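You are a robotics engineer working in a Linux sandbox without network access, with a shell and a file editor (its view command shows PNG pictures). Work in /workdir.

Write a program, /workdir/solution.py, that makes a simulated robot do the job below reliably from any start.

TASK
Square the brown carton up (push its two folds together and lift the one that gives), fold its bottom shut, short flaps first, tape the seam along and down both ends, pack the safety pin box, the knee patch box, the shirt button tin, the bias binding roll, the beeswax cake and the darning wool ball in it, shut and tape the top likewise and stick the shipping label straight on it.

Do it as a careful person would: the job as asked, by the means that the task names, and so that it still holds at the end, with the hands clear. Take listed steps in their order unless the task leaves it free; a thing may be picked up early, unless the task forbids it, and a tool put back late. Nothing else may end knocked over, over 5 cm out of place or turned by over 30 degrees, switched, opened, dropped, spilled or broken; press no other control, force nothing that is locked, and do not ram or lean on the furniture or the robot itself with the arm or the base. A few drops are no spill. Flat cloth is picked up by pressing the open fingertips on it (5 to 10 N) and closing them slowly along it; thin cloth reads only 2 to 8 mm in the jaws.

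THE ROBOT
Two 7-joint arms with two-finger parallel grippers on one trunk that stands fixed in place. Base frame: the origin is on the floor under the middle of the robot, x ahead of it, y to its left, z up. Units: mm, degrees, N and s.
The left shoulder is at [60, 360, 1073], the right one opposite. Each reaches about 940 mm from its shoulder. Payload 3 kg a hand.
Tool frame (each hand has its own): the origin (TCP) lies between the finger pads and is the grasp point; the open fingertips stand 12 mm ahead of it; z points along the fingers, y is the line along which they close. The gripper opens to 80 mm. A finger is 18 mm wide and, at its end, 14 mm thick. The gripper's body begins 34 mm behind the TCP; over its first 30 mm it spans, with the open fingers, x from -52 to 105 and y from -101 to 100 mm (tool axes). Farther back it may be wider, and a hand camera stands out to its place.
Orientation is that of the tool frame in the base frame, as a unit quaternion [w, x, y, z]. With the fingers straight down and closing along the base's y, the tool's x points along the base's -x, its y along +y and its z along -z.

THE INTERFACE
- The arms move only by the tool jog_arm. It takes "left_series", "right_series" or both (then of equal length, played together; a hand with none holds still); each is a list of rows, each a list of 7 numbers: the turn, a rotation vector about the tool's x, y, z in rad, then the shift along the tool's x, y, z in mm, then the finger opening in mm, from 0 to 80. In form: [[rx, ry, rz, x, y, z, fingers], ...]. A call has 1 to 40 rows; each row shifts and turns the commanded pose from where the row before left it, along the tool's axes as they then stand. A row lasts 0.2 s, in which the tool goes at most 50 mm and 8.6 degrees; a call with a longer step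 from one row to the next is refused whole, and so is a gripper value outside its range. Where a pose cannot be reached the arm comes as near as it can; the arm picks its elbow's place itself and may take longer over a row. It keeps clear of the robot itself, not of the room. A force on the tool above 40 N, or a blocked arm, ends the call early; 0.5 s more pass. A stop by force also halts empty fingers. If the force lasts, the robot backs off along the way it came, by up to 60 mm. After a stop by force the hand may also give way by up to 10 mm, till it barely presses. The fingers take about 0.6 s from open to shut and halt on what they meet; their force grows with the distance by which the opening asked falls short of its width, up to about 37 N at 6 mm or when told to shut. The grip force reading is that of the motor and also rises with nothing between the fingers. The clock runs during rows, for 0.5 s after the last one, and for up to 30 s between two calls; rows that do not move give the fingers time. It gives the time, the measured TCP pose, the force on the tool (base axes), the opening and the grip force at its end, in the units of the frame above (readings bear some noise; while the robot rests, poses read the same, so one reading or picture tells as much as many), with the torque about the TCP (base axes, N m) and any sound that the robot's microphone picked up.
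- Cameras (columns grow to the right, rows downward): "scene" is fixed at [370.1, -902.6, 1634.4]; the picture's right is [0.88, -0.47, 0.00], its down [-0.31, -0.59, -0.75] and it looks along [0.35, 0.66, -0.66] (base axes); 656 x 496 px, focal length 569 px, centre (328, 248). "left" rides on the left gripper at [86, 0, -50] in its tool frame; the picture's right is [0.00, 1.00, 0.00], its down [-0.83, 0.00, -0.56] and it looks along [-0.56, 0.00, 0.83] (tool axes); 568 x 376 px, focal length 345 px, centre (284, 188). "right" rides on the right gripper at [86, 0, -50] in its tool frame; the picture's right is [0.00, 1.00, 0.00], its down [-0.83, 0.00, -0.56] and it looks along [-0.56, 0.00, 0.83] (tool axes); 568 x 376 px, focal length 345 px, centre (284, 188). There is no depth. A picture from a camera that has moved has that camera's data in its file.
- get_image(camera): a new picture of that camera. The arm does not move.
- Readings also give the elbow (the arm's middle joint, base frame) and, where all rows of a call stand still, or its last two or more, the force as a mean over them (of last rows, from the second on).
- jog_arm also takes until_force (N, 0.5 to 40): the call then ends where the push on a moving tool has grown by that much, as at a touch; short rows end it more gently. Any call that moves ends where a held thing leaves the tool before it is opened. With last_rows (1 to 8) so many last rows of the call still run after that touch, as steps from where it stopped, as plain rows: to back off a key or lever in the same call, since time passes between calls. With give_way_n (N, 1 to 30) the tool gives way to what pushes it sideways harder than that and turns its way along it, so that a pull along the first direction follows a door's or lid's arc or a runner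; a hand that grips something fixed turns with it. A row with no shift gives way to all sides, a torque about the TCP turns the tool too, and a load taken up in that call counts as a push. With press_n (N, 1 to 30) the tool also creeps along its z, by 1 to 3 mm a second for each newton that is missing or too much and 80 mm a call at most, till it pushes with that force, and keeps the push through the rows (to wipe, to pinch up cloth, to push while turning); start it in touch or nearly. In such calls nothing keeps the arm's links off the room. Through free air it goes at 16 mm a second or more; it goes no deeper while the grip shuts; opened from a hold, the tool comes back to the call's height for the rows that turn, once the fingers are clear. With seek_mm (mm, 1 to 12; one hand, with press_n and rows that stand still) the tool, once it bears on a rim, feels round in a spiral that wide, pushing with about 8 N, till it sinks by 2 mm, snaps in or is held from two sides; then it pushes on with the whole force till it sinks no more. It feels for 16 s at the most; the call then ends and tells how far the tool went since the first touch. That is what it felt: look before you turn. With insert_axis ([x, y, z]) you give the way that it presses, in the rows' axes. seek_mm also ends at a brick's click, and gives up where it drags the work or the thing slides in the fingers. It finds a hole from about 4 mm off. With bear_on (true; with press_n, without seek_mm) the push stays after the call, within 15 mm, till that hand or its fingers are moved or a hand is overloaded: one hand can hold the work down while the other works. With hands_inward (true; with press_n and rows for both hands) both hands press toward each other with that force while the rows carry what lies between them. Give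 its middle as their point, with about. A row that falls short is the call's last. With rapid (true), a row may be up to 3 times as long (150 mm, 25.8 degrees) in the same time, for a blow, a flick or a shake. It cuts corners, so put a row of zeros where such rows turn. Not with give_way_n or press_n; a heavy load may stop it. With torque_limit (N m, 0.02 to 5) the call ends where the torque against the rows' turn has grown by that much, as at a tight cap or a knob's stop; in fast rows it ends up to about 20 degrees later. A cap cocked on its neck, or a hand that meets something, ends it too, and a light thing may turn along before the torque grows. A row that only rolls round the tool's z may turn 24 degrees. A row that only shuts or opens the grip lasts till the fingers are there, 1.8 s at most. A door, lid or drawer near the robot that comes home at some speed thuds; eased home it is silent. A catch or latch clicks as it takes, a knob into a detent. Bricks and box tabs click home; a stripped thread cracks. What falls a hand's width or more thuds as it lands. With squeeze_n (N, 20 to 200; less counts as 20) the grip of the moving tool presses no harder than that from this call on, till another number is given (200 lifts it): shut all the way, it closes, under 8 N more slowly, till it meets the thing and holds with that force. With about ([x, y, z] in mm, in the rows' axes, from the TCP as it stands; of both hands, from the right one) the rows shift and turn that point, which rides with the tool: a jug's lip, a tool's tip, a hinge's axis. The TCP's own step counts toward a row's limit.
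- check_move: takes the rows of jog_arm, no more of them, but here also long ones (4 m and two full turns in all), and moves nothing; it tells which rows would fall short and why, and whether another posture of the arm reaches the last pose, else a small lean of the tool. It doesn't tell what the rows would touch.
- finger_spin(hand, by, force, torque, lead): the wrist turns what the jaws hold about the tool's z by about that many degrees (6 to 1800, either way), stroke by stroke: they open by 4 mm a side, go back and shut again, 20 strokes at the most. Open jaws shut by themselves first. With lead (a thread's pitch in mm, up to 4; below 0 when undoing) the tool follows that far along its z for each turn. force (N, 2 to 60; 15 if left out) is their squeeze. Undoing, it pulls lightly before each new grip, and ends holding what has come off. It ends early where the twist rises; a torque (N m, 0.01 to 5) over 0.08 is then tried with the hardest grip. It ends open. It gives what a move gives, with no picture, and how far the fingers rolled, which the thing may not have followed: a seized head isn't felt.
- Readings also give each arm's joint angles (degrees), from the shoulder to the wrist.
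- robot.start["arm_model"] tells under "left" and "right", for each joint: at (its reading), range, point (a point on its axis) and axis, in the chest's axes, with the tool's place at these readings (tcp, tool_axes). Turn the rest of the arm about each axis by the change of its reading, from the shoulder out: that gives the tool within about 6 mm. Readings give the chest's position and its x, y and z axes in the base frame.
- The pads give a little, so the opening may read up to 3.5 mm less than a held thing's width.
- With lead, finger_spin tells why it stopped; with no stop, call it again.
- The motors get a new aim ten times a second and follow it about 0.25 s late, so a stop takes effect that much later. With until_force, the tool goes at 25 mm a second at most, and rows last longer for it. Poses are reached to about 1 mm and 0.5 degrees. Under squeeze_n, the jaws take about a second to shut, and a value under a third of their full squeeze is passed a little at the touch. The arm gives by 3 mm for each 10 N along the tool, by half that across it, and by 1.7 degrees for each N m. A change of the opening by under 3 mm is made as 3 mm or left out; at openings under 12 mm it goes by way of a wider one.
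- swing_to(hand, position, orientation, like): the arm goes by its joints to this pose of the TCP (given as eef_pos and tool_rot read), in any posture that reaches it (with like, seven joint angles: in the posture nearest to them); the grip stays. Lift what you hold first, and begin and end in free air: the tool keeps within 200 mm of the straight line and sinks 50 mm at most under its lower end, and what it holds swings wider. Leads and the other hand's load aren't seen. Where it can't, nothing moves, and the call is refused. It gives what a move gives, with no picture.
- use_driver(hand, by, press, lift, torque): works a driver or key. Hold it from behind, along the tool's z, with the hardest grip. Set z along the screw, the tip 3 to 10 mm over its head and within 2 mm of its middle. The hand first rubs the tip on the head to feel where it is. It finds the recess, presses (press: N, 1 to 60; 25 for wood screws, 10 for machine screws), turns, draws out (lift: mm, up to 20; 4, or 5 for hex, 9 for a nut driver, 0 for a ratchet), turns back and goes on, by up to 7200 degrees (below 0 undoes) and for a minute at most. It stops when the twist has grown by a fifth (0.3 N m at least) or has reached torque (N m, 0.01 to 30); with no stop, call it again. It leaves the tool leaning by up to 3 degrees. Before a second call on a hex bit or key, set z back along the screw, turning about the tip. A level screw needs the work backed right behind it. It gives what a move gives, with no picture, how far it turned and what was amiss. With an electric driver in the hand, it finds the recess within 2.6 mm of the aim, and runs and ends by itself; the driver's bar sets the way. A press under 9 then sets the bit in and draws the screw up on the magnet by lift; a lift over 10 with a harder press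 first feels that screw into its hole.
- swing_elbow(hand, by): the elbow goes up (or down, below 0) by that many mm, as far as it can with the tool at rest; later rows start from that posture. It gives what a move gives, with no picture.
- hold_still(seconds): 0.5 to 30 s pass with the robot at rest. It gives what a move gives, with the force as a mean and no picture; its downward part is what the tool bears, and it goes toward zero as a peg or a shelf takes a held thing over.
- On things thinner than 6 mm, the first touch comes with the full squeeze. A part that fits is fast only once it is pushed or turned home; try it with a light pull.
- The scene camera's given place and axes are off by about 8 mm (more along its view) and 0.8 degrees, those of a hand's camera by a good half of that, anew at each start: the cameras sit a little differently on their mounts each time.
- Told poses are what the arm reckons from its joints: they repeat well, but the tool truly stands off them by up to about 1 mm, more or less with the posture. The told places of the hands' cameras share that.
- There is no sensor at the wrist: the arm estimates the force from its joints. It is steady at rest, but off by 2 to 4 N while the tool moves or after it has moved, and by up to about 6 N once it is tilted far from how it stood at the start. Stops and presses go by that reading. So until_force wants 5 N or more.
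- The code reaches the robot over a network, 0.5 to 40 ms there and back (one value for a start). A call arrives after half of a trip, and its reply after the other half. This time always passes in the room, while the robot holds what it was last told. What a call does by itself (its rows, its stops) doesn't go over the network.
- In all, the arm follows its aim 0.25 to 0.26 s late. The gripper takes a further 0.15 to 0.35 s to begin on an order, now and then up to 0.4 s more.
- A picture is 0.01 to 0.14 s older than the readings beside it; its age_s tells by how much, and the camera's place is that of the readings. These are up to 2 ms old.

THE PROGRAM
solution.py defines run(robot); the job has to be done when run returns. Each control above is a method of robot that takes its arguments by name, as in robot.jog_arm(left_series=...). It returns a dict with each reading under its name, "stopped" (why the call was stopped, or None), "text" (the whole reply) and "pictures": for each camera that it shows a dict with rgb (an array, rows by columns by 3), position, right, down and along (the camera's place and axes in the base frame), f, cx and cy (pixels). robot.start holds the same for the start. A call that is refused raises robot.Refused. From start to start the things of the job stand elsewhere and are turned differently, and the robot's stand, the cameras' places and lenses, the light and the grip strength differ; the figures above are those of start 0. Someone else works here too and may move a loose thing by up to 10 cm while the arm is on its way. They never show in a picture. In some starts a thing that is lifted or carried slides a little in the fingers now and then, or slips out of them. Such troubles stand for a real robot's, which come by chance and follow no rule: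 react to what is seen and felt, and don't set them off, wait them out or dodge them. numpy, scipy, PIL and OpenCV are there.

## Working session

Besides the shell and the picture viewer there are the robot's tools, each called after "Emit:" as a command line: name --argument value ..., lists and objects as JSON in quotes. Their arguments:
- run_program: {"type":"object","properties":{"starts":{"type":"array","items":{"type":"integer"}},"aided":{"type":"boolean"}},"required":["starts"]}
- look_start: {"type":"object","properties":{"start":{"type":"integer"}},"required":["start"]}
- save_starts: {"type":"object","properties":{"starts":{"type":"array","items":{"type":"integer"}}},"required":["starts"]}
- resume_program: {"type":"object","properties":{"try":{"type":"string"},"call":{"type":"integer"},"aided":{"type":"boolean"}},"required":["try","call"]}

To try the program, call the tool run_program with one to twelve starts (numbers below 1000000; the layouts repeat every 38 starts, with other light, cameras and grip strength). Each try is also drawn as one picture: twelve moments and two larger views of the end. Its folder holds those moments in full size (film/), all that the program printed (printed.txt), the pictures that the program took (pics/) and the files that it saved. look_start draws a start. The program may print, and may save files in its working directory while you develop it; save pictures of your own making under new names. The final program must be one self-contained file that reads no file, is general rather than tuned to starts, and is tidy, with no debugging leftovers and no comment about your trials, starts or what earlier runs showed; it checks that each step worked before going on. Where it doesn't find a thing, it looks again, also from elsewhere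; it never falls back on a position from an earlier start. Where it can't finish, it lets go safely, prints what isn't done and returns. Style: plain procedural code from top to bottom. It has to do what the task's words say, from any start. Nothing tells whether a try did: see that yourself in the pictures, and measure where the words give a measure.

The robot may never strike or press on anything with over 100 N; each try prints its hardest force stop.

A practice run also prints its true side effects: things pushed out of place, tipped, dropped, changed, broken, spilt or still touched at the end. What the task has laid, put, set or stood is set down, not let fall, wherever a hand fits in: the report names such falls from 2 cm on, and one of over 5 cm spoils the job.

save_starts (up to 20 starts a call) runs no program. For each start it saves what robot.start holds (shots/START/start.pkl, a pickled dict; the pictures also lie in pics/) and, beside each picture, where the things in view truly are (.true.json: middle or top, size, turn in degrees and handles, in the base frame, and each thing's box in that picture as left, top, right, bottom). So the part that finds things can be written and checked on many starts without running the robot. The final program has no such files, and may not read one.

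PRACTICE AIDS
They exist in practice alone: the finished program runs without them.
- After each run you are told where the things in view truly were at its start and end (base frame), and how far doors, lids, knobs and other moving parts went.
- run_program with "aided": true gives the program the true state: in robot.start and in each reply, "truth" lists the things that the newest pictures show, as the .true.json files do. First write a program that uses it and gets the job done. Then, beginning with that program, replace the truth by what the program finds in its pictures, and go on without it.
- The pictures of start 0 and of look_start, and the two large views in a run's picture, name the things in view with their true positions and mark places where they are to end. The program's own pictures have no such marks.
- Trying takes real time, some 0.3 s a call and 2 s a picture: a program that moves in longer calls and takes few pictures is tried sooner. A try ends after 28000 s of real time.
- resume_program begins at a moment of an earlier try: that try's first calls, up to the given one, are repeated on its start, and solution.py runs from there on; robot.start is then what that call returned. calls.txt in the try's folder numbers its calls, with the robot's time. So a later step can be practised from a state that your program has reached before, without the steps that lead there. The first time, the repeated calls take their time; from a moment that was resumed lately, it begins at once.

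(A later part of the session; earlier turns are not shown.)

```bash
cd /workdir; cat src/d_job.py
```

```text
# ---------------------------------------------------------------- squaring the carton up

def clearance(points, place, low, high):
    """How far the nearest of the points lies outside a rectangle given in a place's axes."""
    local = (points - place[:2]) @ np.array(sides(place))[:, :2].T
    return np.maximum(low - local, local - high).max(axis=1).min()


def obstacles():
    """Points on the outlines of the tape gun and of the tray."""
    rim = [block(range(-150, 151, 10), (-100, 100), [0]), block((-150, 150), range(-100, 101, 10), [0])]
    return (np.vstack(placed([GUN_ROLL, GUN_ROLLER, GUN_HANDLE], state["tape gun"]))[:, :2],
            np.vstack(placed(rim, state["tray"]))[:, :2])


def working_place():
    """Where the carton stands between the tray and the tape gun while it is worked on."""
    gun, tray = obstacles()
    best_y = max(gun[:, 1].max() + 255, -10)
    places = [vec(x, y, np.interp(y, (-110, 50), (-4, 10))) for x in max(state["edge"] + 82, 600) + np.arange(0, 50, 10)
              for y in best_y - np.arange(0, 200, 5)]
    return max((place for place in places if clearance(tray, place, vec(-80, -115), vec(80, 115)) > 16),
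               key=lambda place: place[1] - place[0])


def packing_place(work):
    """Where the carton stands, turned across the left arm, while it is packed."""
    places = [vec(max(state["edge"] + 65, 600), y, 55) for y in work[1] - np.arange(0, 200, 5)]
    return next(place for place in places if clearance(obstacles()[1], place, vec(-105, -115), vec(105, 115)) > 16)


def make_room(flat):
    """Slides the flat carton to where a hand fits in beside each of its folds. Returns where it then lies."""
    gun, tray = obstacles()

    def free(place):
        return clearance(np.vstack([gun, tray]), place, vec(-121, -185), vec(121, 185))

    def merit(place):
        room = min(free(place) - 4, clearance(gun, place, vec(-105, -223), vec(105, 0)),
                   clearance(tray, place, vec(-36, 0), vec(36, 218)))
        return min(room, 14) + 2 * min(room, 4) - abs(place[0] - home) / 20 - abs(place[2]) / 6

    home = max(state["edge"] + 125, 660)
    goal = max((vec(x, y, yaw) for x in np.arange(state["edge"] + 100, 760, 20) for y in range(-260, 120, 5)
                for yaw in range(-30, 31, 5)), key=merit)
    if merit(flat) > merit(goal) - 4:
        return flat
    ways = [np.vstack([np.linspace(flat, via, 12), np.linspace(via, goal, 12)[1:]])
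            for via in ((flat + goal) / 2, vec(*goal[:2], flat[2]), vec(*flat[:2], goal[2]))]
    way = max(ways, key=lambda places: min(8, *map(free, places[1:])))

    def on_card(place, height):
        return put(TIP, spot(place, 0, 0, BENCH + 7 + height), lean(heading(place[2] - (flat[2] + goal[2]) / 2), 0), 80)

    swing("right", on_card(flat, 170))
    move(right=[on_card(flat, 15)])
    move(right=[on_card(flat, -3.5)], mm=5)
    move(right=[on_card(place, -3.5) for place in way[1:]], mm=12, deg=5)
    move(right=[on_card(goal, 15), on_card(goal, 170)], mm=25)
    return goal


def at_fixed_fold(flat, inward, height, degrees=8):
    return put(TIP_EDGE, spot(flat, 0, 185 - inward, BENCH + height), lean(-sides(flat)[1], degrees), 40)


def at_giving_fold(flat, inward, height):
    return put(TIP_EDGE, spot(flat, 0, inward - 185, BENCH + height), lean(sides(flat)[1], -6), 40)


def push_folds(flat):
    """Pushes the folds together, lifts the one that gives until the walls stand square, and eases off."""
    def opened(angle, squeeze=0):
        slide = np.interp(angle, (30, 75), (0, 120))
        return (at_fixed_fold(flat, slide, np.interp(angle, (30, 45), (2.8, 9)), np.interp(angle, (45, 80), (8, 28))),
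                at_giving_fold(flat, 148 - 150 * cos(angle) - slide + squeeze, 150 * sin(angle) - 7))

    move([at_fixed_fold(flat, -12, 40)], [at_giving_fold(flat, -12, 40)])
    move([at_fixed_fold(flat, -10, 2.8)], [at_giving_fold(flat, -10, 1)], mm=12)
    move([at_fixed_fold(flat, 2.5, 2.8)], [at_giving_fold(flat, 2.5, 1), at_giving_fold(flat, 2.5, 10.5)], mm=3)
    move([at_fixed_fold(flat, 9, 2.8)], [at_giving_fold(flat, 10, 10.5)], mm=2)
    move(*zip(opened(10, 8), opened(15, 4), opened(20, 1)), mm=4)
    move(*zip(*[opened(angle) for angle in (*range(25, 90, 5), *range(90, 39, -5))]), mm=10)
    move([opened(40)[0]], [opened(40, -25)[1]], mm=4)
    move([at_fixed_fold(flat, -15, 50), at_fixed_fold(flat, -15, 200)], [at_giving_fold(flat, -30, 130), at_giving_fold(flat, -30, 220)])


def square_up(flat):
    """Opens the flat carton into a sleeve. Returns where it lies and the angle that its walls keep."""
    for attempt in range(4):
        if attempt < 3:
            flat = make_room(flat)
        swing("right", at_giving_fold(flat, -15, 170))
        swing("left", at_fixed_fold(flat, -15, 170))
        seen, _ = find_carton(flat, "flat", HANDS)
        settled, flat = np.abs(seen - flat).max() < 8, seen
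        if settled or attempt == 3:
            push_folds(flat)
            flat, shear = find_carton(flat, "lying", HANDS)
            if shear > 20:
                return flat, shear
        park("left")
    raise Trouble("the carton did not open")


def flap_grip(place, tilt):
    """The right hand's orientation for a long flap that points at the robot, dipped by tilt."""
    across, along = sides(place)
    return axes(across * cos(tilt) - Z * sin(tilt), -along)


def pinch(hand, what):
    fingers(hand, 0, squeeze_n=200)
    need(1.5 < gap(hand) < 7, f"the fingers did not get {what}")


def stand_on_end(flat, shear, box):
    """Takes the lying sleeve by its upper bottom flap and stands it at the working place, bottom up."""
    across = sides(flat)[0]
    flap = spot(flat, -109, 75 - 75 * cos(shear), BENCH + 5 + 150 * sin(shear))
    end = spot(box, 154 * sin(shear) - 77, -75 * cos(shear), BENCH + 231)
    park("left")
    way = [(flap - across * 45 + Z * 20, flap_grip(flat, 32), 60), (flap + Z * 3, flap_grip(flat, 32)),
           (flap + Z * 60 + across * 10, flap_grip(flat, 45)), (flap + Z * 150 + across * 50, flap_grip(flat, 70)),
           (end + Z * 70, flap_grip(box, 95)), (end + Z * 20, flap_grip(box, 95))]
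    swing("right", (flap - across * 50 + Z * 150, flap_grip(flat, 50)), way)
    move(right=way[:1])
    move(right=way[1:2], mm=10)
    pinch("right", "the bottom flap")
    move(right=way[2:], mm=15, deg=4)
    move(right=[(end, flap_grip(box, 95))], mm=5)
    fingers("right", 30)
    move(right=[(end + Z * 100, flap_grip(box, 90))])


def on_near_flap(box, z, height=0.0):
    """The left hand's pose for pinching the long flap on the robot's side."""
    return spot(box, -77, 48, z + 64 + height), lean(-sides(box)[1], 0)


def take_near_flap(box, hinge):
    swing("left", on_near_flap(box, hinge, 100))
    move(left=[(*on_near_flap(box, hinge, 40), 56)])
    move(left=[on_near_flap(box, hinge)], mm=12)
    pinch("left", "the long flap")


def push_square(box, shear):
    """Swings the standing sleeve's right wall round to a right angle while the left hand holds the near wall."""
    across, along = sides(box)

    def at_wall(angle, off, height=55, degrees=0):
        wall = across * sin(angle) - along * cos(angle)
        outside = np.cross(wall, Z)
        return put(TIP, spot(box, -75, -110, BOTTOM_HINGE + height) + wall * 75 + outside * off, lean(-outside, degrees), 60)

    swing("right", at_wall(shear, 45, 150))
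    move(right=[at_wall(shear, 45), at_wall(shear, 25)])
    move(right=[at_wall(angle, 12) for angle in np.linspace(shear + 4, 90, 10)] + [at_wall(90, 10, 52, 30)], mm=8)


# ---------------------------------------------------------------- folding flaps

def on_flap(hinge, inward, angle, radius, R, opening, finger=TIP, card=3.5):
    """Fingertips against the outside of a flap that leans inward by an angle."""
    outside = Z * sin(angle) - inward * cos(angle)
    touch = hinge + (inward * sin(angle) + Z * cos(angle)) * radius + outside * (card + 9 * abs(R[:, 0] @ outside))
    return put(finger, touch, R, opening)


def behind_flap(hinge, inward, angle, radius, opening):
    """Leaning fingers outside a flap; one that is bent far out rests its edge on them."""
    if angle >= -35:
        return on_flap(hinge, inward, angle, radius, lean(inward, 35), opening)
    edge = hinge + (inward * sin(angle) + Z * cos(angle)) * 75 + (Z * sin(angle) - inward * cos(angle)) * 3.5
    return put((-9, 0, radius - 63), edge, lean(inward, 35), opening)


def astride_flap(hinge, inward, angle, radius, R):
    """Open fingers on both sides of a flap, the outer one pushing it inward with its pad."""
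    finger = TIP - R.T @ inward * 40
    if angle >= 0:
        return on_flap(hinge, inward, angle, radius, R, 80, finger)
    return put(finger - vec(0, 0, 15), hinge + inward * (75 * sin(angle) - 3.5) + Z * 75 * cos(angle), R, 80)


def bear_down(hand, newtons):
    """Lowers a hand until it presses with that force."""
    for _ in range(14):
        missing = newtons - force(hand)[2]
        if missing < 1.5:
            return
        move(**{hand: [shifted(aim(hand), -Z * min(missing / 3.5, 4))]})
    raise Trouble("the hand found nothing to hold down")


def fold_shut(box, hinge, splay):
    """Folds the short flaps and then the long ones. The left hand begins on the near flap and ends holding the seam down."""
    across, along = sides(box)

    def at(a, b, h):
        return spot(box, b, a, hinge + h)

    def on_right_flap(a, h):
        return put(TIP, at(a, 0, h), lean(along, 47), 60)

    def on_near_end(angle, back=0):
        fold = turn(along, angle)
        return at(0, -75.25, 4) + fold @ (Z * 56 - along * (97 + back) - across * 1.75), fold @ lean(along, 70)

    def on_far_flap(angle, a=50):
        return astride_flap(at(a, 75.25, 4), -across, angle, 60, lean(-along, 24))

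    def on_seam(h, opening):
        return put(TIP, at(75, 0, h), lean(-along, 15), opening)

    move(right=[behind_flap(at(-110, 0, 0), along, angle, 55, 60) for angle in range(-splay, 6, 5)]
         + [on_right_flap(-95, 48), on_right_flap(-91, 30), on_right_flap(-88, 9)], mm=6)
    fingers("left", 30)
    way = [astride_flap(at(110, 28, 0), -along, angle, 60 + max(0, angle) / 10, lean(across, 20))
           for angle in (-splay - 10, *range(-splay, 91, 5))]
    move(left=[at_height(aim("left"), hinge + 115), at_height(way[0], hinge + 115), way[0]])
    move(left=way[1:], mm=6)

    move(right=[on_right_flap(-100, 20), on_right_flap(-150, 40)], mm=10)
    move(right=[(*on_near_end(-8, 45), 50), on_near_end(-8)], mm=15)
    pinch("right", "the near long flap")
    move(right=[on_near_end(angle) for angle in range(-5, 61, 5)], mm=8, deg=5)
    move(left=[at_height(aim("left"), hinge + 108)], mm=15)
    move(left=[at_height(on_far_flap(-20), hinge + 108), on_far_flap(-20)])
    move(left=[on_far_flap(angle) for angle in (*range(-10, 51, 10), 58)] + [on_far_flap(58, 75), on_seam(39, 44)], mm=7)
    fingers("right", 14)
    move(right=[on_near_end(60, 50), (at(-300, -50, 170), lean(along, 20), 80)], mm=20)
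    move(left=[on_seam(14, 40), on_seam(8, 40)], mm=4)
    bear_down("left", 14)


def splay_flaps(box, outward, reach, hinge, degrees):
    """Bends a pair of opposite flaps far outward, so that they stay out of the way."""
    def inside(hand, angle):
        out = outward * SIDE[hand]
        R = lean(-out, np.interp(angle, (60, 120), (20, 0)))
        return on_flap(spot(box, 0, 0, hinge) + out * reach, out, angle, 58, R, 40, card=0)

    for hand in ("right", "left"):
        swing(hand, at_height(inside(hand, -10), 1130), [inside(hand, -10), inside(hand, degrees)], -15)
    move(*[[at_height(inside(hand, -10), 1075), inside(hand, -10)] for hand in HANDS], mm=18)
    angles = [*range(0, degrees, 10), *range(degrees, degrees // 2 - 11, -10)]
    move(*[[inside(hand, angle) for angle in angles] for hand in HANDS], mm=8, deg=4)
    move(*[[at_height(aim(hand), 1130)] for hand in HANDS])


def raise_long_flaps(box):
    """Bends the splayed long flaps back until they stand nearly upright."""
    def outside(hand, angle, off=0):
        out = sides(box)[0] * SIDE[hand]
        return shifted(behind_flap(spot(box, 0, 0, TOP_HINGE + 4) + out * 75.25, -out, angle, 60, 40), out * off)

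    for hand in ("right", "left"):
        swing(hand, at_height(outside(hand, -80, 25), 1100))
    move(*[[outside(hand, -80, 25)] for hand in HANDS], mm=20)
    move(*[[outside(hand, angle) for angle in (*range(-80, 20, 10), *range(20, -31, -10))] for hand in HANDS], mm=9)
    move(*[[at_height(aim(hand), 1130)] for hand in HANDS])


# ---------------------------------------------------------------- turning the carton

def drag_round(box, goal, lift):
    """Turns the upright carton on the bench by its near long flap, which the left hand then still holds."""
    park("right")
    take_near_flap(box, TOP_HINGE)
    move(left=[on_near_flap(place, TOP_HINGE, lift) for place in np.linspace(box, goal, 9)] + [on_near_flap(goal, TOP_HINGE)],
         mm=10, deg=4)


def tip_over(box, goal):
    """Clamps the taped carton between both hands and lays it on its side, the open end toward the robot."""
    def on_end(hand, place, roll, off, b, z):
        out = sides(place)[1] * SIDE[hand]
        return put(TIP, spot(place, b, 0, z) + out * (113.5 + off), turn(sides(place)[1], roll) @ axes(-out, -Z), 30)

    def both(*stages, **options):
        move(*[[on_end(hand, *stage) for stage in stages] for hand in HANDS], **options)

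    for hand in ("right", "left"):
        swing(hand, on_end(hand, box, 125, 40, -48, 1150), [on_end(hand, box, 125, 0, -48, 1016), on_end(hand, goal, 215, 0, 69, 1007)], -10)
    both((box, 125, 40, -48, 1100), (box, 125, 20, -48, 1016))
    both((box, 125, -7, -48, 1016), mm=3)
    both((box, 125, -7, -48, 1066), mm=10)
    both(*[(box + (goal - box) * k, 125 + 90 * k, -7, 117 * k - 48, 1066) for k in np.linspace(0, 1, 10)[1:]], deg=5)
    both((goal, 215, -7, 69, 1007), mm=8)
    both((goal, 215, 20, 69, 1007), mm=5)
    both((goal, 215, 40, 69, 1150))
    return vec(*spot(goal, 54, 0, 0)[:2], goal[2])


def set_upright(side, box):
    """Takes the carton that lies on its side by the upper long flap and stands it at the working place."""
    across = sides(side)[0]
    flap, end = spot(side, -100, 0, BENCH + 155.5), spot(box, 77, 0, BENCH + 149)
    park("left")
    way = [(flap - across * 60, flap_grip(side, 0), 50), (flap, flap_grip(side, 0)),
           (flap + Z * 40 + across * 20, flap_grip(side, 10)), (flap + Z * 70 + across * 70, flap_grip(side, 45)),
           (end + Z * 32, flap_grip(box, 93))]
    swing("right", (flap - across * 70 + Z * 110, flap_grip(side, 35)), way)
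    move(right=way[:1])
    move(right=way[1:2], mm=12)
    pinch("right", "the top flap")
    move(right=way[2:], mm=15, deg=4)
    move(right=[(end, flap_grip(box, 90))], mm=5)
    fingers("right", 30)
    move(right=[(end + Z * 45, flap_grip(box, 90)), (end + Z * 100 - across * 60, flap_grip(box, 90))])


# ---------------------------------------------------------------- taping

def on_handle(gun, height=0.0):
    return spot(gun, -45, -18, BENCH + 43.5 + height), lean(heading(gun[2]), 0)


def take_gun():
    swing("right", on_handle(state["tape gun"], 190))
    find_again("tape gun", "right")
    move(right=[(*on_handle(state["tape gun"], 70), 50)])
    move(right=[on_handle(state["tape gun"])], mm=15)
    fingers("right", 0, squeeze_n=200)
    need(18 < gap("right") < 26, "the fingers did not get the tape gun")
    state["holding"] = "gun"
    move(right=[on_handle(state["tape gun"], 30), on_handle(state["tape gun"], 300)], mm=25)


def put_gun_back():
    swing("right", on_handle(state["tape gun"], 300))
    move(right=[on_handle(state["tape gun"], 20)], mm=25)
    move(right=[on_handle(state["tape gun"])], mm=5)
    fingers("right", 50)
    state["holding"] = None
    move(right=[on_handle(state["tape gun"], 250)])


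def tape_seam(box, top):
    """Runs the tape up the right wall, along the seam and down the left wall. The left hand begins on the seam."""
    across, along = sides(box)

    def roller(a, h, pitch):
        return put(ROLLER, spot(box, 0, a, top + h), axes(across, along * cos(pitch) + Z * sin(pitch)))

    def anchor(h):
        return put(TIP_EDGE, spot(box, 0, -25, top + h), lean(across, 20), 20)

    take_gun()
    swing("right", roller(-200, 60, 80), [roller(-120, -48, 85), roller(-110, 12, 85), roller(0, 11, 55), roller(108, 10, 0)], 40)
    move(right=[roller(-165, 0, 85), roller(-150, -48, 85)], mm=25)
    move(right=[roller(-128, -48, 85)], mm=6)
    move(right=[roller(-120, -48, 85)], mm=3)
    move(right=[roller(-120, 0, 85)] + [roller(-110.5 - 10 * cos(t), 3 + 10 * sin(t), 85) for t in (30, 60, 90)]
         + [roller(-80, 12.5, 80)], mm=5)
    need(heard("rip"), "the tape did not take on the right wall")

    crossing = [(vec(560, 500, top + 230), lean(X, 25)), (spot(box, -30, 250, top + 230), lean(X, 25)), anchor(200)]
    move(left=[shifted(aim("left"), Z * 40)], mm=10)
    move(left=[(crossing[0][0], aim("left")[1])])
    swing("left", crossing[0])
    move(right=[roller(-60, 12, 70), roller(0, 11, 55), roller(100, 10, 35)], mm=10)
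    need(heard("rip"), "the tape did not run along the seam")

    move(right=[roller(108, 10, 0)], deg=4)
    move(left=crossing[1:] + [anchor(20)])
    move(left=[anchor(1)], mm=5)
    bear_down("left", 14)
    move(right=[roller(112.5 + 13 * sin(t), 12 * cos(t) - 1, 0) for t in (0, 30, 60, 90)] + [roller(120, -4, 2)], mm=3)
    move(right=[roller(120, -52, 20)], mm=4)
    need(heard("rip"), "the tape did not take on the left wall")
    move(right=[roller(123, -52, 20)], mm=3)
    move(left=[anchor(20)], mm=8)
    move(left=crossing[::-1])
    for pitch in range(36, 73, 6):
        move(right=[roller(123, -52, pitch)], deg=2)
        if heard("snap"):
            break
    need(heard("snap"), "the tape was not cut")
    move(right=[roller(140, -52, 40), roller(145, 0, 35)], mm=8)
    move(right=[roller(140, 60, 35), roller(0, 70, 50), roller(-170, 70, 70)])
    put_gun_back()


# ---------------------------------------------------------------- packing

def item_grip(name, place):
    """The level direction and the lean with which the left hand takes an item, and the item's width that way."""
    grips = []
    for offset, width in ITEMS[name]["grips"]:
        toward = heading(place[2] + offset)
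        for degrees in (23, 26, 29, 32, 35):
            wrist = spot(place, 0, 0, TRAY_FLOOR + 20) - lean(toward, degrees)[:, 2] * 207
            excess = max(0, np.linalg.norm(wrist - SHOULDER["left"]) - 780)
            twist = wrap(yaw_of(toward) - yaw_of(wrist - SHOULDER["left"]))
            grips.append((excess + degrees + width / 2 + abs(twist + 20) / 9 + 2 * max(0, twist + 5), degrees, width, toward))
    return min(grips, key=lambda grip: grip[0])[1:]


def pack(box):
    """Sets the items down in the carton in two stacks, one on each side of its middle line."""
    across, along = sides(box)
    level = {1: BENCH + 3.5, -1: BENCH + 3.5}
    park("right")
    for name, item in ITEMS.items():
        side, held_at = item["stack"], min(item["height"] - 3, 22)

        def on_item(place, height):
            point = spot(place, 0, 0, TRAY_FLOOR + held_at + height) - toward * max(0, height - 50) * 0.6
            return point, lean(toward, degrees, 1), min(width + 20, 80)

        def in_carton(z):
            return spot(box, 35 * side, 0, z) + along * max(0, z - 1065), lean(across * side, degrees, 1)

        place = state[name]
        degrees, width, toward = item_grip(name, place)
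        swing("left", on_item(place, 210), [on_item(place, 0)])
        place = find_again(name, "left")
        degrees, width, toward = item_grip(name, place)
        move(left=[on_item(place, 50)])
        move(left=[on_item(place, 0)], mm=15)
        fingers("left", 0, squeeze_n=20)
        need(abs(gap("left") - width) < 9, f"the fingers did not get the {name}")
        move(left=[on_item(place, 50)[:2], on_item(place, 220)[:2]], mm=25)
        swing("left", in_carton(1135), [in_carton(1065), in_carton(900)])
        move(left=[in_carton(1065), in_carton(level[side] + held_at + 16)], mm=25)
        move(left=[in_carton(level[side] + held_at - 1)], mm=5, until_force=6)
        fingers("left", min(width + 10, 80))
        move(left=[in_carton(1065), in_carton(1135)], mm=20)
        level[side] += item["height"]


# ---------------------------------------------------------------- labelling

def label_grip(toward, tilt):
    """The pads dip by tilt along the label, and the fingers come in at a slant from its right."""
    return axes(toward * cos(tilt) - Z * sin(tilt), np.cross(Z, toward)) @ turn(Y, 35)


def take_label():
    """Pinches the label's overhanging end and peels it off the feeder."""
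    swing("right", viewpoint(spot(state["label"], 0, 0, LABEL_LEVEL), 260, lean(heading(state["label"][2]), 20, 1)))
    label = find_again("label", "right")

    def at_end(inward, height, tilt=38):
        return spot(label, inward - 57, 0, LABEL_LEVEL + height), label_grip(heading(label[2]), tilt)

    swing("right", at_end(-30, 130, 50), [at_end(-25, 14), at_end(-10, 50, 30)])
    move(right=[(*at_end(-25, 14), 36)], mm=20)
    move(right=[at_end(6, 7)], mm=6)
    fingers("right", 0, squeeze_n=200)
    need(0.2 < gap("right") < 3, "the fingers did not get the label")
    move(right=[at_end(6, 20)], mm=4)
    move(right=[at_end(-10, 50, 30)], mm=6)
    move(right=[at_end(0, 200, 45)], mm=20)


def stick_label(box):
    """Lays the label along the top, holds its far end with the left hand, lets go and presses it on."""
    along = sides(box)[1]

    def holding(a, h, tilt):
        return spot(box, 0, a, TOP + h), label_grip(along, tilt)

    def pressing(a, h):
        return put(TIP_EDGE, spot(box, 0, a, TOP + h), lean(-along, 25), 30)

    swing("right", holding(-60, 160, 35), [holding(-15, 85, 35), holding(-42, 34, 58)])
    move(right=[holding(-20, 120, 35)], mm=20)
    move(right=[holding(-15, 85, 35), holding(-30, 58, 45), holding(-42, 34, 58)], mm=6)
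    swing("left", pressing(110, 170))
    move(left=[pressing(48, 60), pressing(48, 8)])
    move(left=[pressing(48, -2.5)], mm=3)
    fingers("right", 16)
    move(right=[holding(-75, 34, 58)], mm=4)
    move(right=[holding(-130, 60, 58), shifted(holding(-250, 170, 58), -sides(box)[0] * 80)], mm=20)
    move(left=[pressing(a, h) for a in (48, 20, -8, -32, -50) for h in (8, -2.5, 8)], mm=5)
    move(left=[pressing(0, 60), pressing(100, 200)])


# ---------------------------------------------------------------- the job

def do_job():
    flat = survey()
    work = working_place()
    flat, shear = square_up(flat)
    stand_on_end(flat, shear, work)
    box, shear = look_at_carton(work, "sleeve", HANDS)
    park("right")
    take_near_flap(box, BOTTOM_HINGE)
    push_square(box, shear)
    fold_shut(box, BOTTOM_HINGE, 5)
    box, _ = look_at_carton(box, "bottom up", ["right"])
    tape_seam(box, BOTTOM)

    box, _ = look_at_carton(box, "bottom up", HANDS)
    side, _ = look_at_carton(tip_over(box, work), "on its side", HANDS)
    upright = vec(max(state["edge"] + 55, 600), *work[1:])
    set_upright(side, upright)
    box, _ = look_at_carton(upright, "open", HANDS)
    splay_flaps(box, sides(box)[1], 110, TOP_HINGE, 100)
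    state["flaps"][1::2] = -45
    box, _ = look_at_carton(box, "open", HANDS)
    turned = packing_place(work)
    drag_round(box, turned, 8)
    fingers("left", 30)
    move(left=[at_height(aim("left"), 1130)])
    box, _ = look_at_carton(turned, "open", HANDS)
    splay_flaps(box, sides(box)[0], 75.25, TOP_HINGE + 4, 150)
    state["flaps"][::2] = -70
    box, _ = look_at_carton(box, "open", HANDS)
    pack(box)

    box, _ = look_at_carton(box, "open", HANDS)
    raise_long_flaps(box)
    state["flaps"][::2] = -10
    box, _ = look_at_carton(box, "open", HANDS)
    drag_round(box, work, 1)
    box, _ = look_at_carton(work, "open", ["right"])
    start = shifted(behind_flap(spot(box, 0, -110, TOP_HINGE), sides(box)[1], -60, 55, 60), -sides(box)[1] * 20)
    swing("right", at_height(start, 1130))
    move(right=[start])
    fold_shut(box, TOP_HINGE, 55)
    box, _ = look_at_carton(box, "shut", ["right"])
    tape_seam(box, TOP)

    box, _ = look_at_carton(box, "shut", HANDS)
    park("left")
    take_label()
    stick_label(box)
    look_at_carton(box, "shut", HANDS)
    for hand in HANDS:
        park(hand)
```

```bash
cd /workdir; cat src/b_vision.py src/c_find.py
```

```text
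# ---------------------------------------------------------------- shapes, as lists of convex parts

def block(xs, ys, zs):
    return np.array([(x, y, z) for x in xs for y in ys for z in zs], float)


def prism(x, y, radii, zs, corners=24):
    return np.array([(x + r * sin(a), y + r * cos(a), z) for r, z in zip(radii, zs) for a in np.arange(corners) * 360 / corners])


def placed(parts, place):
    """Takes parts from a thing's own axes, with heights over the bench, into the room."""
    return [part @ turn(Z, place[2]).T + vec(place[0], place[1], BENCH) for part in parts]


def carton_parts(form, shear, flaps):
    """The carton's twelve panels. The flaps at the end that is worked on lean in by their angles: near, right, far, left."""
    side = vec(sin(shear), -cos(shear), 0) * 150.5
    corners = [vec(-75.25, 110, 0), vec(-75.25, -110, 0)]
    corners += [corner + side for corner in corners[::-1]]
    other_end = 0 if form in ("flat", "lying", "sleeve", "bottom up") else 90
    parts = []
    for i, angle in enumerate(flaps):
        a, b = corners[i], corners[(i + 1) % 4]
        run, half = unit(b - a), (46, 42)[i % 2]
        outside = np.cross(run, Z)
        parts.append([end + Z * z + outside * t for end in (a, b) for z in (-half, half) for t in (0, 3.5)])
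        for up, bend in ((Z, angle), (-Z, other_end)):
            length, face = up * cos(bend) - outside * sin(bend), outside * cos(bend) + up * sin(bend)
            parts.append([end + up * half + length * r + face * t for end in (a + run * 2.5, b - run * 2.5)
                          for r in (0, 75) for t in (0, 3.5)])
    parts = np.array(parts)
    if form in ("flat", "lying"):
        return parts[..., ::-1] * (-1, 1, 1) + (0, 75, 78.75)
    if form == "on its side":
        return parts[..., ::-1] * (-1, 1, 1) + (0, 0, 78.75)
    return parts + Z * (121 if other_end == 0 else 49.5)


GUN_ROLL, GUN_ROLLER = prism(36.6, 9.1, (54.8, 54.8), (5, 54)), prism(140.2, -50, (13, 13), (5, 53), 12)
GUN_FRAME = np.vstack([block([127], [-44], (5, 54)), block([70], [52], (5, 54)), block([0], [-39], (0, 5)), block([135], [-49], (0, 5))])
GUN_HANDLE = block((-154, -94, -34), (-29, -7), (11, 47))
THINGS = {   # colour, parts, and the angle after which the thing looks the same again
    "safety pin box": ("red", [block((-31, 31), (-22, 22), (5, 27))], 180),
    "knee patch box": ("green", [block((-33, 33), (-24, 24), (5, 31))], 180),
    "shirt button tin": ("blue", [prism(0, 0, (23.5, 25), (5, 29))], 1),
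    "bias binding roll": ("pink", [prism(0, 0, (24, 24.5), (5, 33))], 1),
    "beeswax cake": ("yellow", [prism(0, 0, (24.5, 20.7), (5, 27), 6)], 60),
    "darning wool ball": ("grey", [prism(0, 0, (20, 26.5, 26.5, 20), (5, 15, 27, 37))], 1),
    "tray": ("brown", [block((-150, 150), (-100, 100), (0, 14))], 180),
    "tape gun": ("brown or black", [GUN_ROLL, GUN_ROLLER, GUN_FRAME], 360),
    "label": ("white", [block((-57, 57), (-38, 38), (75, 75.2))], 180),
    "flat carton": ("brown", [block((-121, 121), (-185, 185), (0, 10))], 180),
}


# ---------------------------------------------------------------- seeing

def photo(hand):
    """A picture from a hand's camera, with a mask for each colour that matters."""
    view = {key: np.asarray(value) for key, value in state["robot"].get_image(camera=hand)["pictures"][hand].items()}
    return coloured({**view, "hand": hand}, gap(hand))


def coloured(view, opening):
    smooth = cv2.GaussianBlur(view["rgb"].astype(np.float32) / 255, (0, 0), 0.7)
    hue, strength, light = cv2.split(cv2.cvtColor(smooth, cv2.COLOR_RGB2HSV))
    hue = (hue + 60) % 360 - 60
    rows, columns = np.indices(hue.shape)
    clear = (rows < 268) | (np.abs(columns - view["cx"]) < opening * 1.7 - 40)

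    def tint(low, high, least):
        return (hue > low) & (hue < high) & (strength > least)

    def solid(mask):
        return ndimage.binary_fill_holes(cv2.morphologyEx(mask.astype(np.uint8), cv2.MORPH_CLOSE, np.ones((5, 5))))

    bench = tint(135, 205, 0.09) & clear
    bench_hue, bench_light = (np.median(hue[bench]), np.median(light[bench])) if bench.sum() > 2000 else (170, 0.6)
    light /= bench_light
    brown, dark, white = tint(0, 75, 0.12), (light < 0.45) & clear, solid((strength < 0.15) & (light > 0.95))
    feeder = ndimage.binary_erosion((light < 0.72) & (strength < 0.28) & clear, iterations=3)
    masks = {"bench": bench, "brown": brown, "dark": dark, "brown or black": brown | dark,
             "red": solid(tint(-8, 14, 0.28)), "pink": solid(tint(-55, 10, 0.13) & (strength < 0.55)),
             "green": solid(ndimage.binary_opening(tint(75, bench_hue - 25, 0.13), np.ones((3, 3)))), "blue": solid(tint(205, 250, 0.3)),
             "yellow": solid(tint(33, 62, 0.64 - (hue - 35) / 60)), "grey": (strength < 0.22) & (light < 1.1),
             "white": ndimage.binary_propagation(white & ndimage.binary_dilation(feeder, iterations=8), mask=white)}
    return {**view, "clear": clear, "masks": {name: mask & clear for name, mask in masks.items()}}


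def project(view, points, mount=None):
    """Pixels of points in the room. mount is how far the camera is shifted (mm) and turned (degrees) on its hand."""
    mount = state["mount"][view["hand"]] if mount is None else mount
    seen = (points - view["position"]) @ np.column_stack([view["right"], view["down"], view["along"]]) - mount[:3]
    seen = seen - np.cross(np.radians(mount[3:]), seen)
    return seen[..., :2] / np.maximum(seen[..., 2:], 20) * view["f"] + (view["cx"] - 0.5, view["cy"] - 0.5)


def read(mask, pixels):
    return ndimage.map_coordinates(mask.astype(np.float32), [pixels[..., 1], pixels[..., 0]], order=1)


def top_view(views, colour, height):
    """A map of the bench at a height: 1 where the pictures show the colour, -1 where they show another, else 0."""
    cells = np.dstack([*np.meshgrid(MAP_X, MAP_Y, indexing="ij"), np.full((len(MAP_X), len(MAP_Y)), BENCH + height)])
    pixels = [project(view, cells) for view in views]
    seen = sum(read(view["clear"], at) for view, at in zip(views, pixels))
    shown = sum(read(view["masks"][colour], at) for view, at in zip(views, pixels))
    return ((2 * shown - seen) / np.maximum(seen, 1)).astype(np.float32)


def likely_places(name, views, near, within):
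    """Three places near a point at which a thing's footprint fits its colour, with none of that colour round it."""
    colour, parts, period = THINGS[name]
    chart = top_view(views, colour, parts[0][:, 2].max() - 4)
    half = int(np.linalg.norm(np.vstack(parts)[:, :2], axis=1).max() / CELL) + 6
    yaws, fits = np.arange(0, period, 6), []
    for yaw in yaws:
        inside = np.zeros((2 * half + 1,) * 2, np.uint8)
        for part in placed(parts, (0, 0, yaw)):
            cv2.fillConvexPoly(inside, cv2.convexHull(np.round(part[:, 1::-1] / CELL + half).astype(np.int32)), 1)
        rim = inside - cv2.erode(inside, np.ones((7, 7)))
        around = cv2.dilate(inside, np.ones((7, 7))) - inside
        pattern = (rim / rim.sum() - around / around.sum()).astype(np.float32)
        fits.append(cv2.filter2D(chart, -1, pattern, borderType=cv2.BORDER_CONSTANT))
    best, places = np.max(fits, axis=0), []
    best[np.hypot(MAP_X[:, None] - near[0], MAP_Y - near[1]) > within] = -9
    for _ in range(3):
        i, j = np.unravel_index(best.argmax(), best.shape)
        places.append(vec(MAP_X[i], MAP_Y[j], yaws[np.argmax([fit[i, j] for fit in fits])]))
        best[np.hypot(MAP_X[:, None] - MAP_X[i], MAP_Y - MAP_Y[j]) < 35] = -9
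    return places


def silhouette(view, parts):
    """Points on the outline that the parts make in a picture, as weights of their corners, and the outward normals."""
    pixels = [project(view, part) for part in parts]
    cover = np.zeros(view["clear"].shape, np.uint8)
    first, edges = 0, []
    for corners in pixels:
        hull = cv2.convexHull(corners.astype(np.float32), returnPoints=False).ravel()
        cv2.fillConvexPoly(cover, np.round(corners[hull] * 16).astype(np.int32), 1, shift=4)
        for a, b in zip(hull, np.roll(hull, -1)):
            step = corners[b] - corners[a]
            count = min(100, round(np.linalg.norm(step) / 5))
            edges += [(first + a, first + b, (k + 0.5) / count, *unit(vec(step[1], -step[0]))) for k in range(count)]
        first += len(corners)
    edges = np.array(edges).reshape(-1, 5)
    weights = np.zeros((len(edges), first))
    for end, share in ((0, 1 - edges[:, 2]), (1, edges[:, 2])):
        weights[np.arange(len(edges)), edges[:, end].astype(int)] = share
    points, normals = project(view, weights @ np.vstack(parts)), edges[:, 3:]
    keep = (read(cover, points + 2.5 * normals) < 0.1) & (read(view["clear"], points) > 0.9)
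    return weights[keep], normals[keep], points[keep]


def edge_offsets(view, colour, points, normals, reach):
    """How far along each normal the picture passes from the colour to its background; NaN where it does not."""
    steps = np.arange(-reach - 2, reach + 2.1, 0.5)
    pixels = points[:, None] + normals[:, None] * steps[:, None]
    inside = read(view["masks"][colour], pixels)
    outside = read(view["masks"]["bench"] if "brown" in colour else view["clear"] & ~view["masks"][colour], pixels)
    border = (outside[:, 4:-5] < 0.5) & (outside[:, 5:-4] >= 0.5) & (inside[:, :-9] > 0.5) & (outside[:, 9:] > 0.5)
    offsets = np.where(border, steps[4:-5] + 0.25, 1e3)
    nearest = offsets[np.arange(len(points)), np.abs(offsets).argmin(axis=1)]
    return np.where(nearest < 1e3, nearest, np.nan)


def fit_shape(shape, colour, guess, spread, views, calibrate=False):
    """Adjusts a shape's numbers till its outline lies on the pictures' edges. Returns them and the share that then does.

    With calibrate, the cameras' mounts are adjusted along with them."""
    count = len(guess)
    start = np.r_[guess, 0, np.zeros(12 * calibrate)]
    spread = np.r_[spread, 0.5, np.tile([3, 3, 3, 0.35, 0.35, 0.35], 2 * calibrate)]
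    x = start
    for reach in (30, 20, 12, 6, 3, 3):
        parts, targets, total, close = shape(x[:count]), [], 0, 0
        for view in views:
            weights, normals, points = silhouette(view, parts)
            offsets = edge_offsets(view, colour, points, normals, reach)
            found = np.isfinite(offsets)
            targets.append((view, weights[found], normals[found], points[found] + normals[found] * offsets[found, None]))
            total, close = total + len(points), close + np.sum(np.abs(offsets[found] - x[count]) < 2)

        def misses(numbers):
            corners = np.vstack(shape(numbers[:count]))
            mounts = dict(zip(HANDS, numbers[count + 1:].reshape(-1, 6)))
            return np.concatenate([np.sum((project(view, weights @ corners, mounts.get(view["hand"])) - target) * normals, axis=1)
                                   + numbers[count] for view, weights, normals, target in targets])

        for _ in range(3):
            miss = misses(x)
            slope = np.column_stack([(misses(x + step) - miss) * 100 for step in np.diag(spread) / 100])
            trust = 0.25 / (1 + (miss / (reach / 3)) ** 2)
            x = x - spread * np.linalg.solve(slope.T * trust @ slope + np.eye(len(x)), slope.T @ (trust * miss) + (x - start) / spread)
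        if calibrate:
            state["mount"] = dict(zip(HANDS, x[count + 1:].reshape(2, 6)))
    return x[:count], close / max(total, 20)


def find_in(name, views, near, within):
    """A thing's place near a point as these pictures show it, or None."""
    colour, parts, period = THINGS[name]
    fits = [fit_shape(lambda x: placed(parts, x), colour, guess, (10, 10, 8 if period > 1 else 0.01), views)
            for guess in likely_places(name, views, near, within)]
    place, share = max(fits, key=lambda fit: fit[1])
    state["share"] = sorted([round(float(fit[1]), 2) for fit in fits])[::-1]
    return vec(*place[:2], wrap(place[2], period)) if share > 0.55 else None


# ---------------------------------------------------------------- finding things

def look_down(hand, x, y):
    swing(hand, viewpoint(vec(np.clip(x, 520, 780), y, BENCH), 480, lean(X, 34, 1)))
    return photo(hand)


def search(name, hand, near, within):
    """Looks for a thing from several places above the bench."""
    for dx, dy in ((0, 0), (-120, 0), (120, 0), (0, 150), (0, -150)):
        place = find_in(name, [look_down(hand, near[0] + dx, near[1] + dy)], near, within)
        if place is not None:
            return place
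    raise Trouble(f"the {name} was not found")


def find_again(name, hand):
    """Looks at a thing from where the hand is, and from above if it is not seen there."""
    place = find_in(name, [photo(hand)], state[name], 125)
    state[name] = search(name, hand, state[name], 200) if place is None else place
    return state[name]


def bench_edge(views):
    """How far ahead the bench begins."""
    chart = top_view(views, "bench", 0)
    share = (chart > 0).sum(axis=1) / np.maximum((chart != 0).sum(axis=1), 60)
    return MAP_X[np.convolve(share, np.repeat((1, -1), 10), "same")[MAP_X < 660].argmax()]


def slots_first(flat, views):
    """The flat carton's place, turned so that the slots in its upper layer lie left of its middle."""
    def darkness(y):
        lines = [placed([block((*range(-110, -54, 5), *range(55, 111, 5)), [y + off], [11])], flat)[0] for off in range(-8, 9)]
        return max(sum(read(view["masks"]["dark"], project(view, line)).sum() for view in views) for line in lines)

    return vec(*flat[:2], wrap(flat[2] + (0 if darkness(35) > darkness(-35) else 180)))


def survey():
    """Finds everything on the bench, and how each camera sits on its hand. Returns the flat carton's place."""
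    views = []
    for hand, y in (("right", -420), ("left", 290)):
        views += [look_down(hand, x, y) for x in (760, 560)]
        park(hand)

    def locate(name, hand, near, within):
        state[name] = find_in(name, views[:4], near, within)
        if state[name] is None:
            state[name] = search(name, hand, near, within)
            park(hand)
        return state[name]

    flat = locate("flat carton", "left", (640, -50), 350)
    for hand in HANDS:
        for R in (lean(X, 34, 1), lean(-Y * SIDE[hand], 10), lean(X, 0)):
            swing(hand, viewpoint(spot(flat, 0, 0, BENCH), 420, R))
            views.append(photo(hand))
        park(hand)
    flat, _, share = fit_carton(slots_first(flat, views[4:]), "flat", views[4:], calibrate=True)
    need(share > 0.5, "the flat carton was not made out")
    state["edge"] = bench_edge(views)
    locate("tape gun", "right", (660, -370), 300)
    locate("label", "right", (600, -530), 300)
    tray = locate("tray", "left", (700, 280), 350)
    for name in ITEMS:
        locate(name, "left", tray, 170)
    return flat


def fit_carton(place, form, views, calibrate=False):
    """The carton's place and its walls' angle, and the share of its outline that fits. Open flaps' angles are kept."""
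    shear, give = {"flat": (2, 0.5), "lying": (32, 12), "sleeve": (32, 12)}.get(form, (90, 2))
    flaps, flap_give = {"open": (state["flaps"], 15), "bottom up": (88, 4), "shut": (88, 4)}.get(form, (0, 3))
    x, share = fit_shape(lambda x: placed(carton_parts(form, x[3], x[4:]), x), "brown", np.r_[place, shear, np.zeros(4) + flaps],
                         (12, 12, 6, give, *[flap_give] * 4), views, calibrate)
    if form == "open" and share > 0.6:
        state["flaps"] = x[4:]
    return x[:3], x[3], share


def find_carton(guess, form, hands):
    """Looks at the carton from where the hands are. Returns its place and its walls' angle."""
    views = [photo(hand) for hand in hands]
    place, shear, share = fit_carton(guess, form, views)
    if share < 0.6:
        others = [fit_carton(guess + (dx, dy, 0), form, views) for dx in range(-90, 91, 45) for dy in range(-90, 91, 45)]
        place, shear, share = max(others, key=lambda fit: fit[2])
    need(share > 0.4, f"the carton was not found {form}")
    return place, shear


def look_at_carton(guess, form, hands):
    """Looks at the standing carton from the corners on the robot's side."""
    middle = spot(guess, 0, -60 if form == "sleeve" else 0, BENCH + (100 if form in ("sleeve", "bottom up") else 50))
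    for hand in hands[::-1]:
        swing(hand, viewpoint(middle, 430, lean(heading(-50 * SIDE[hand]), 10)))
    return find_carton(guess, form, hands)
```

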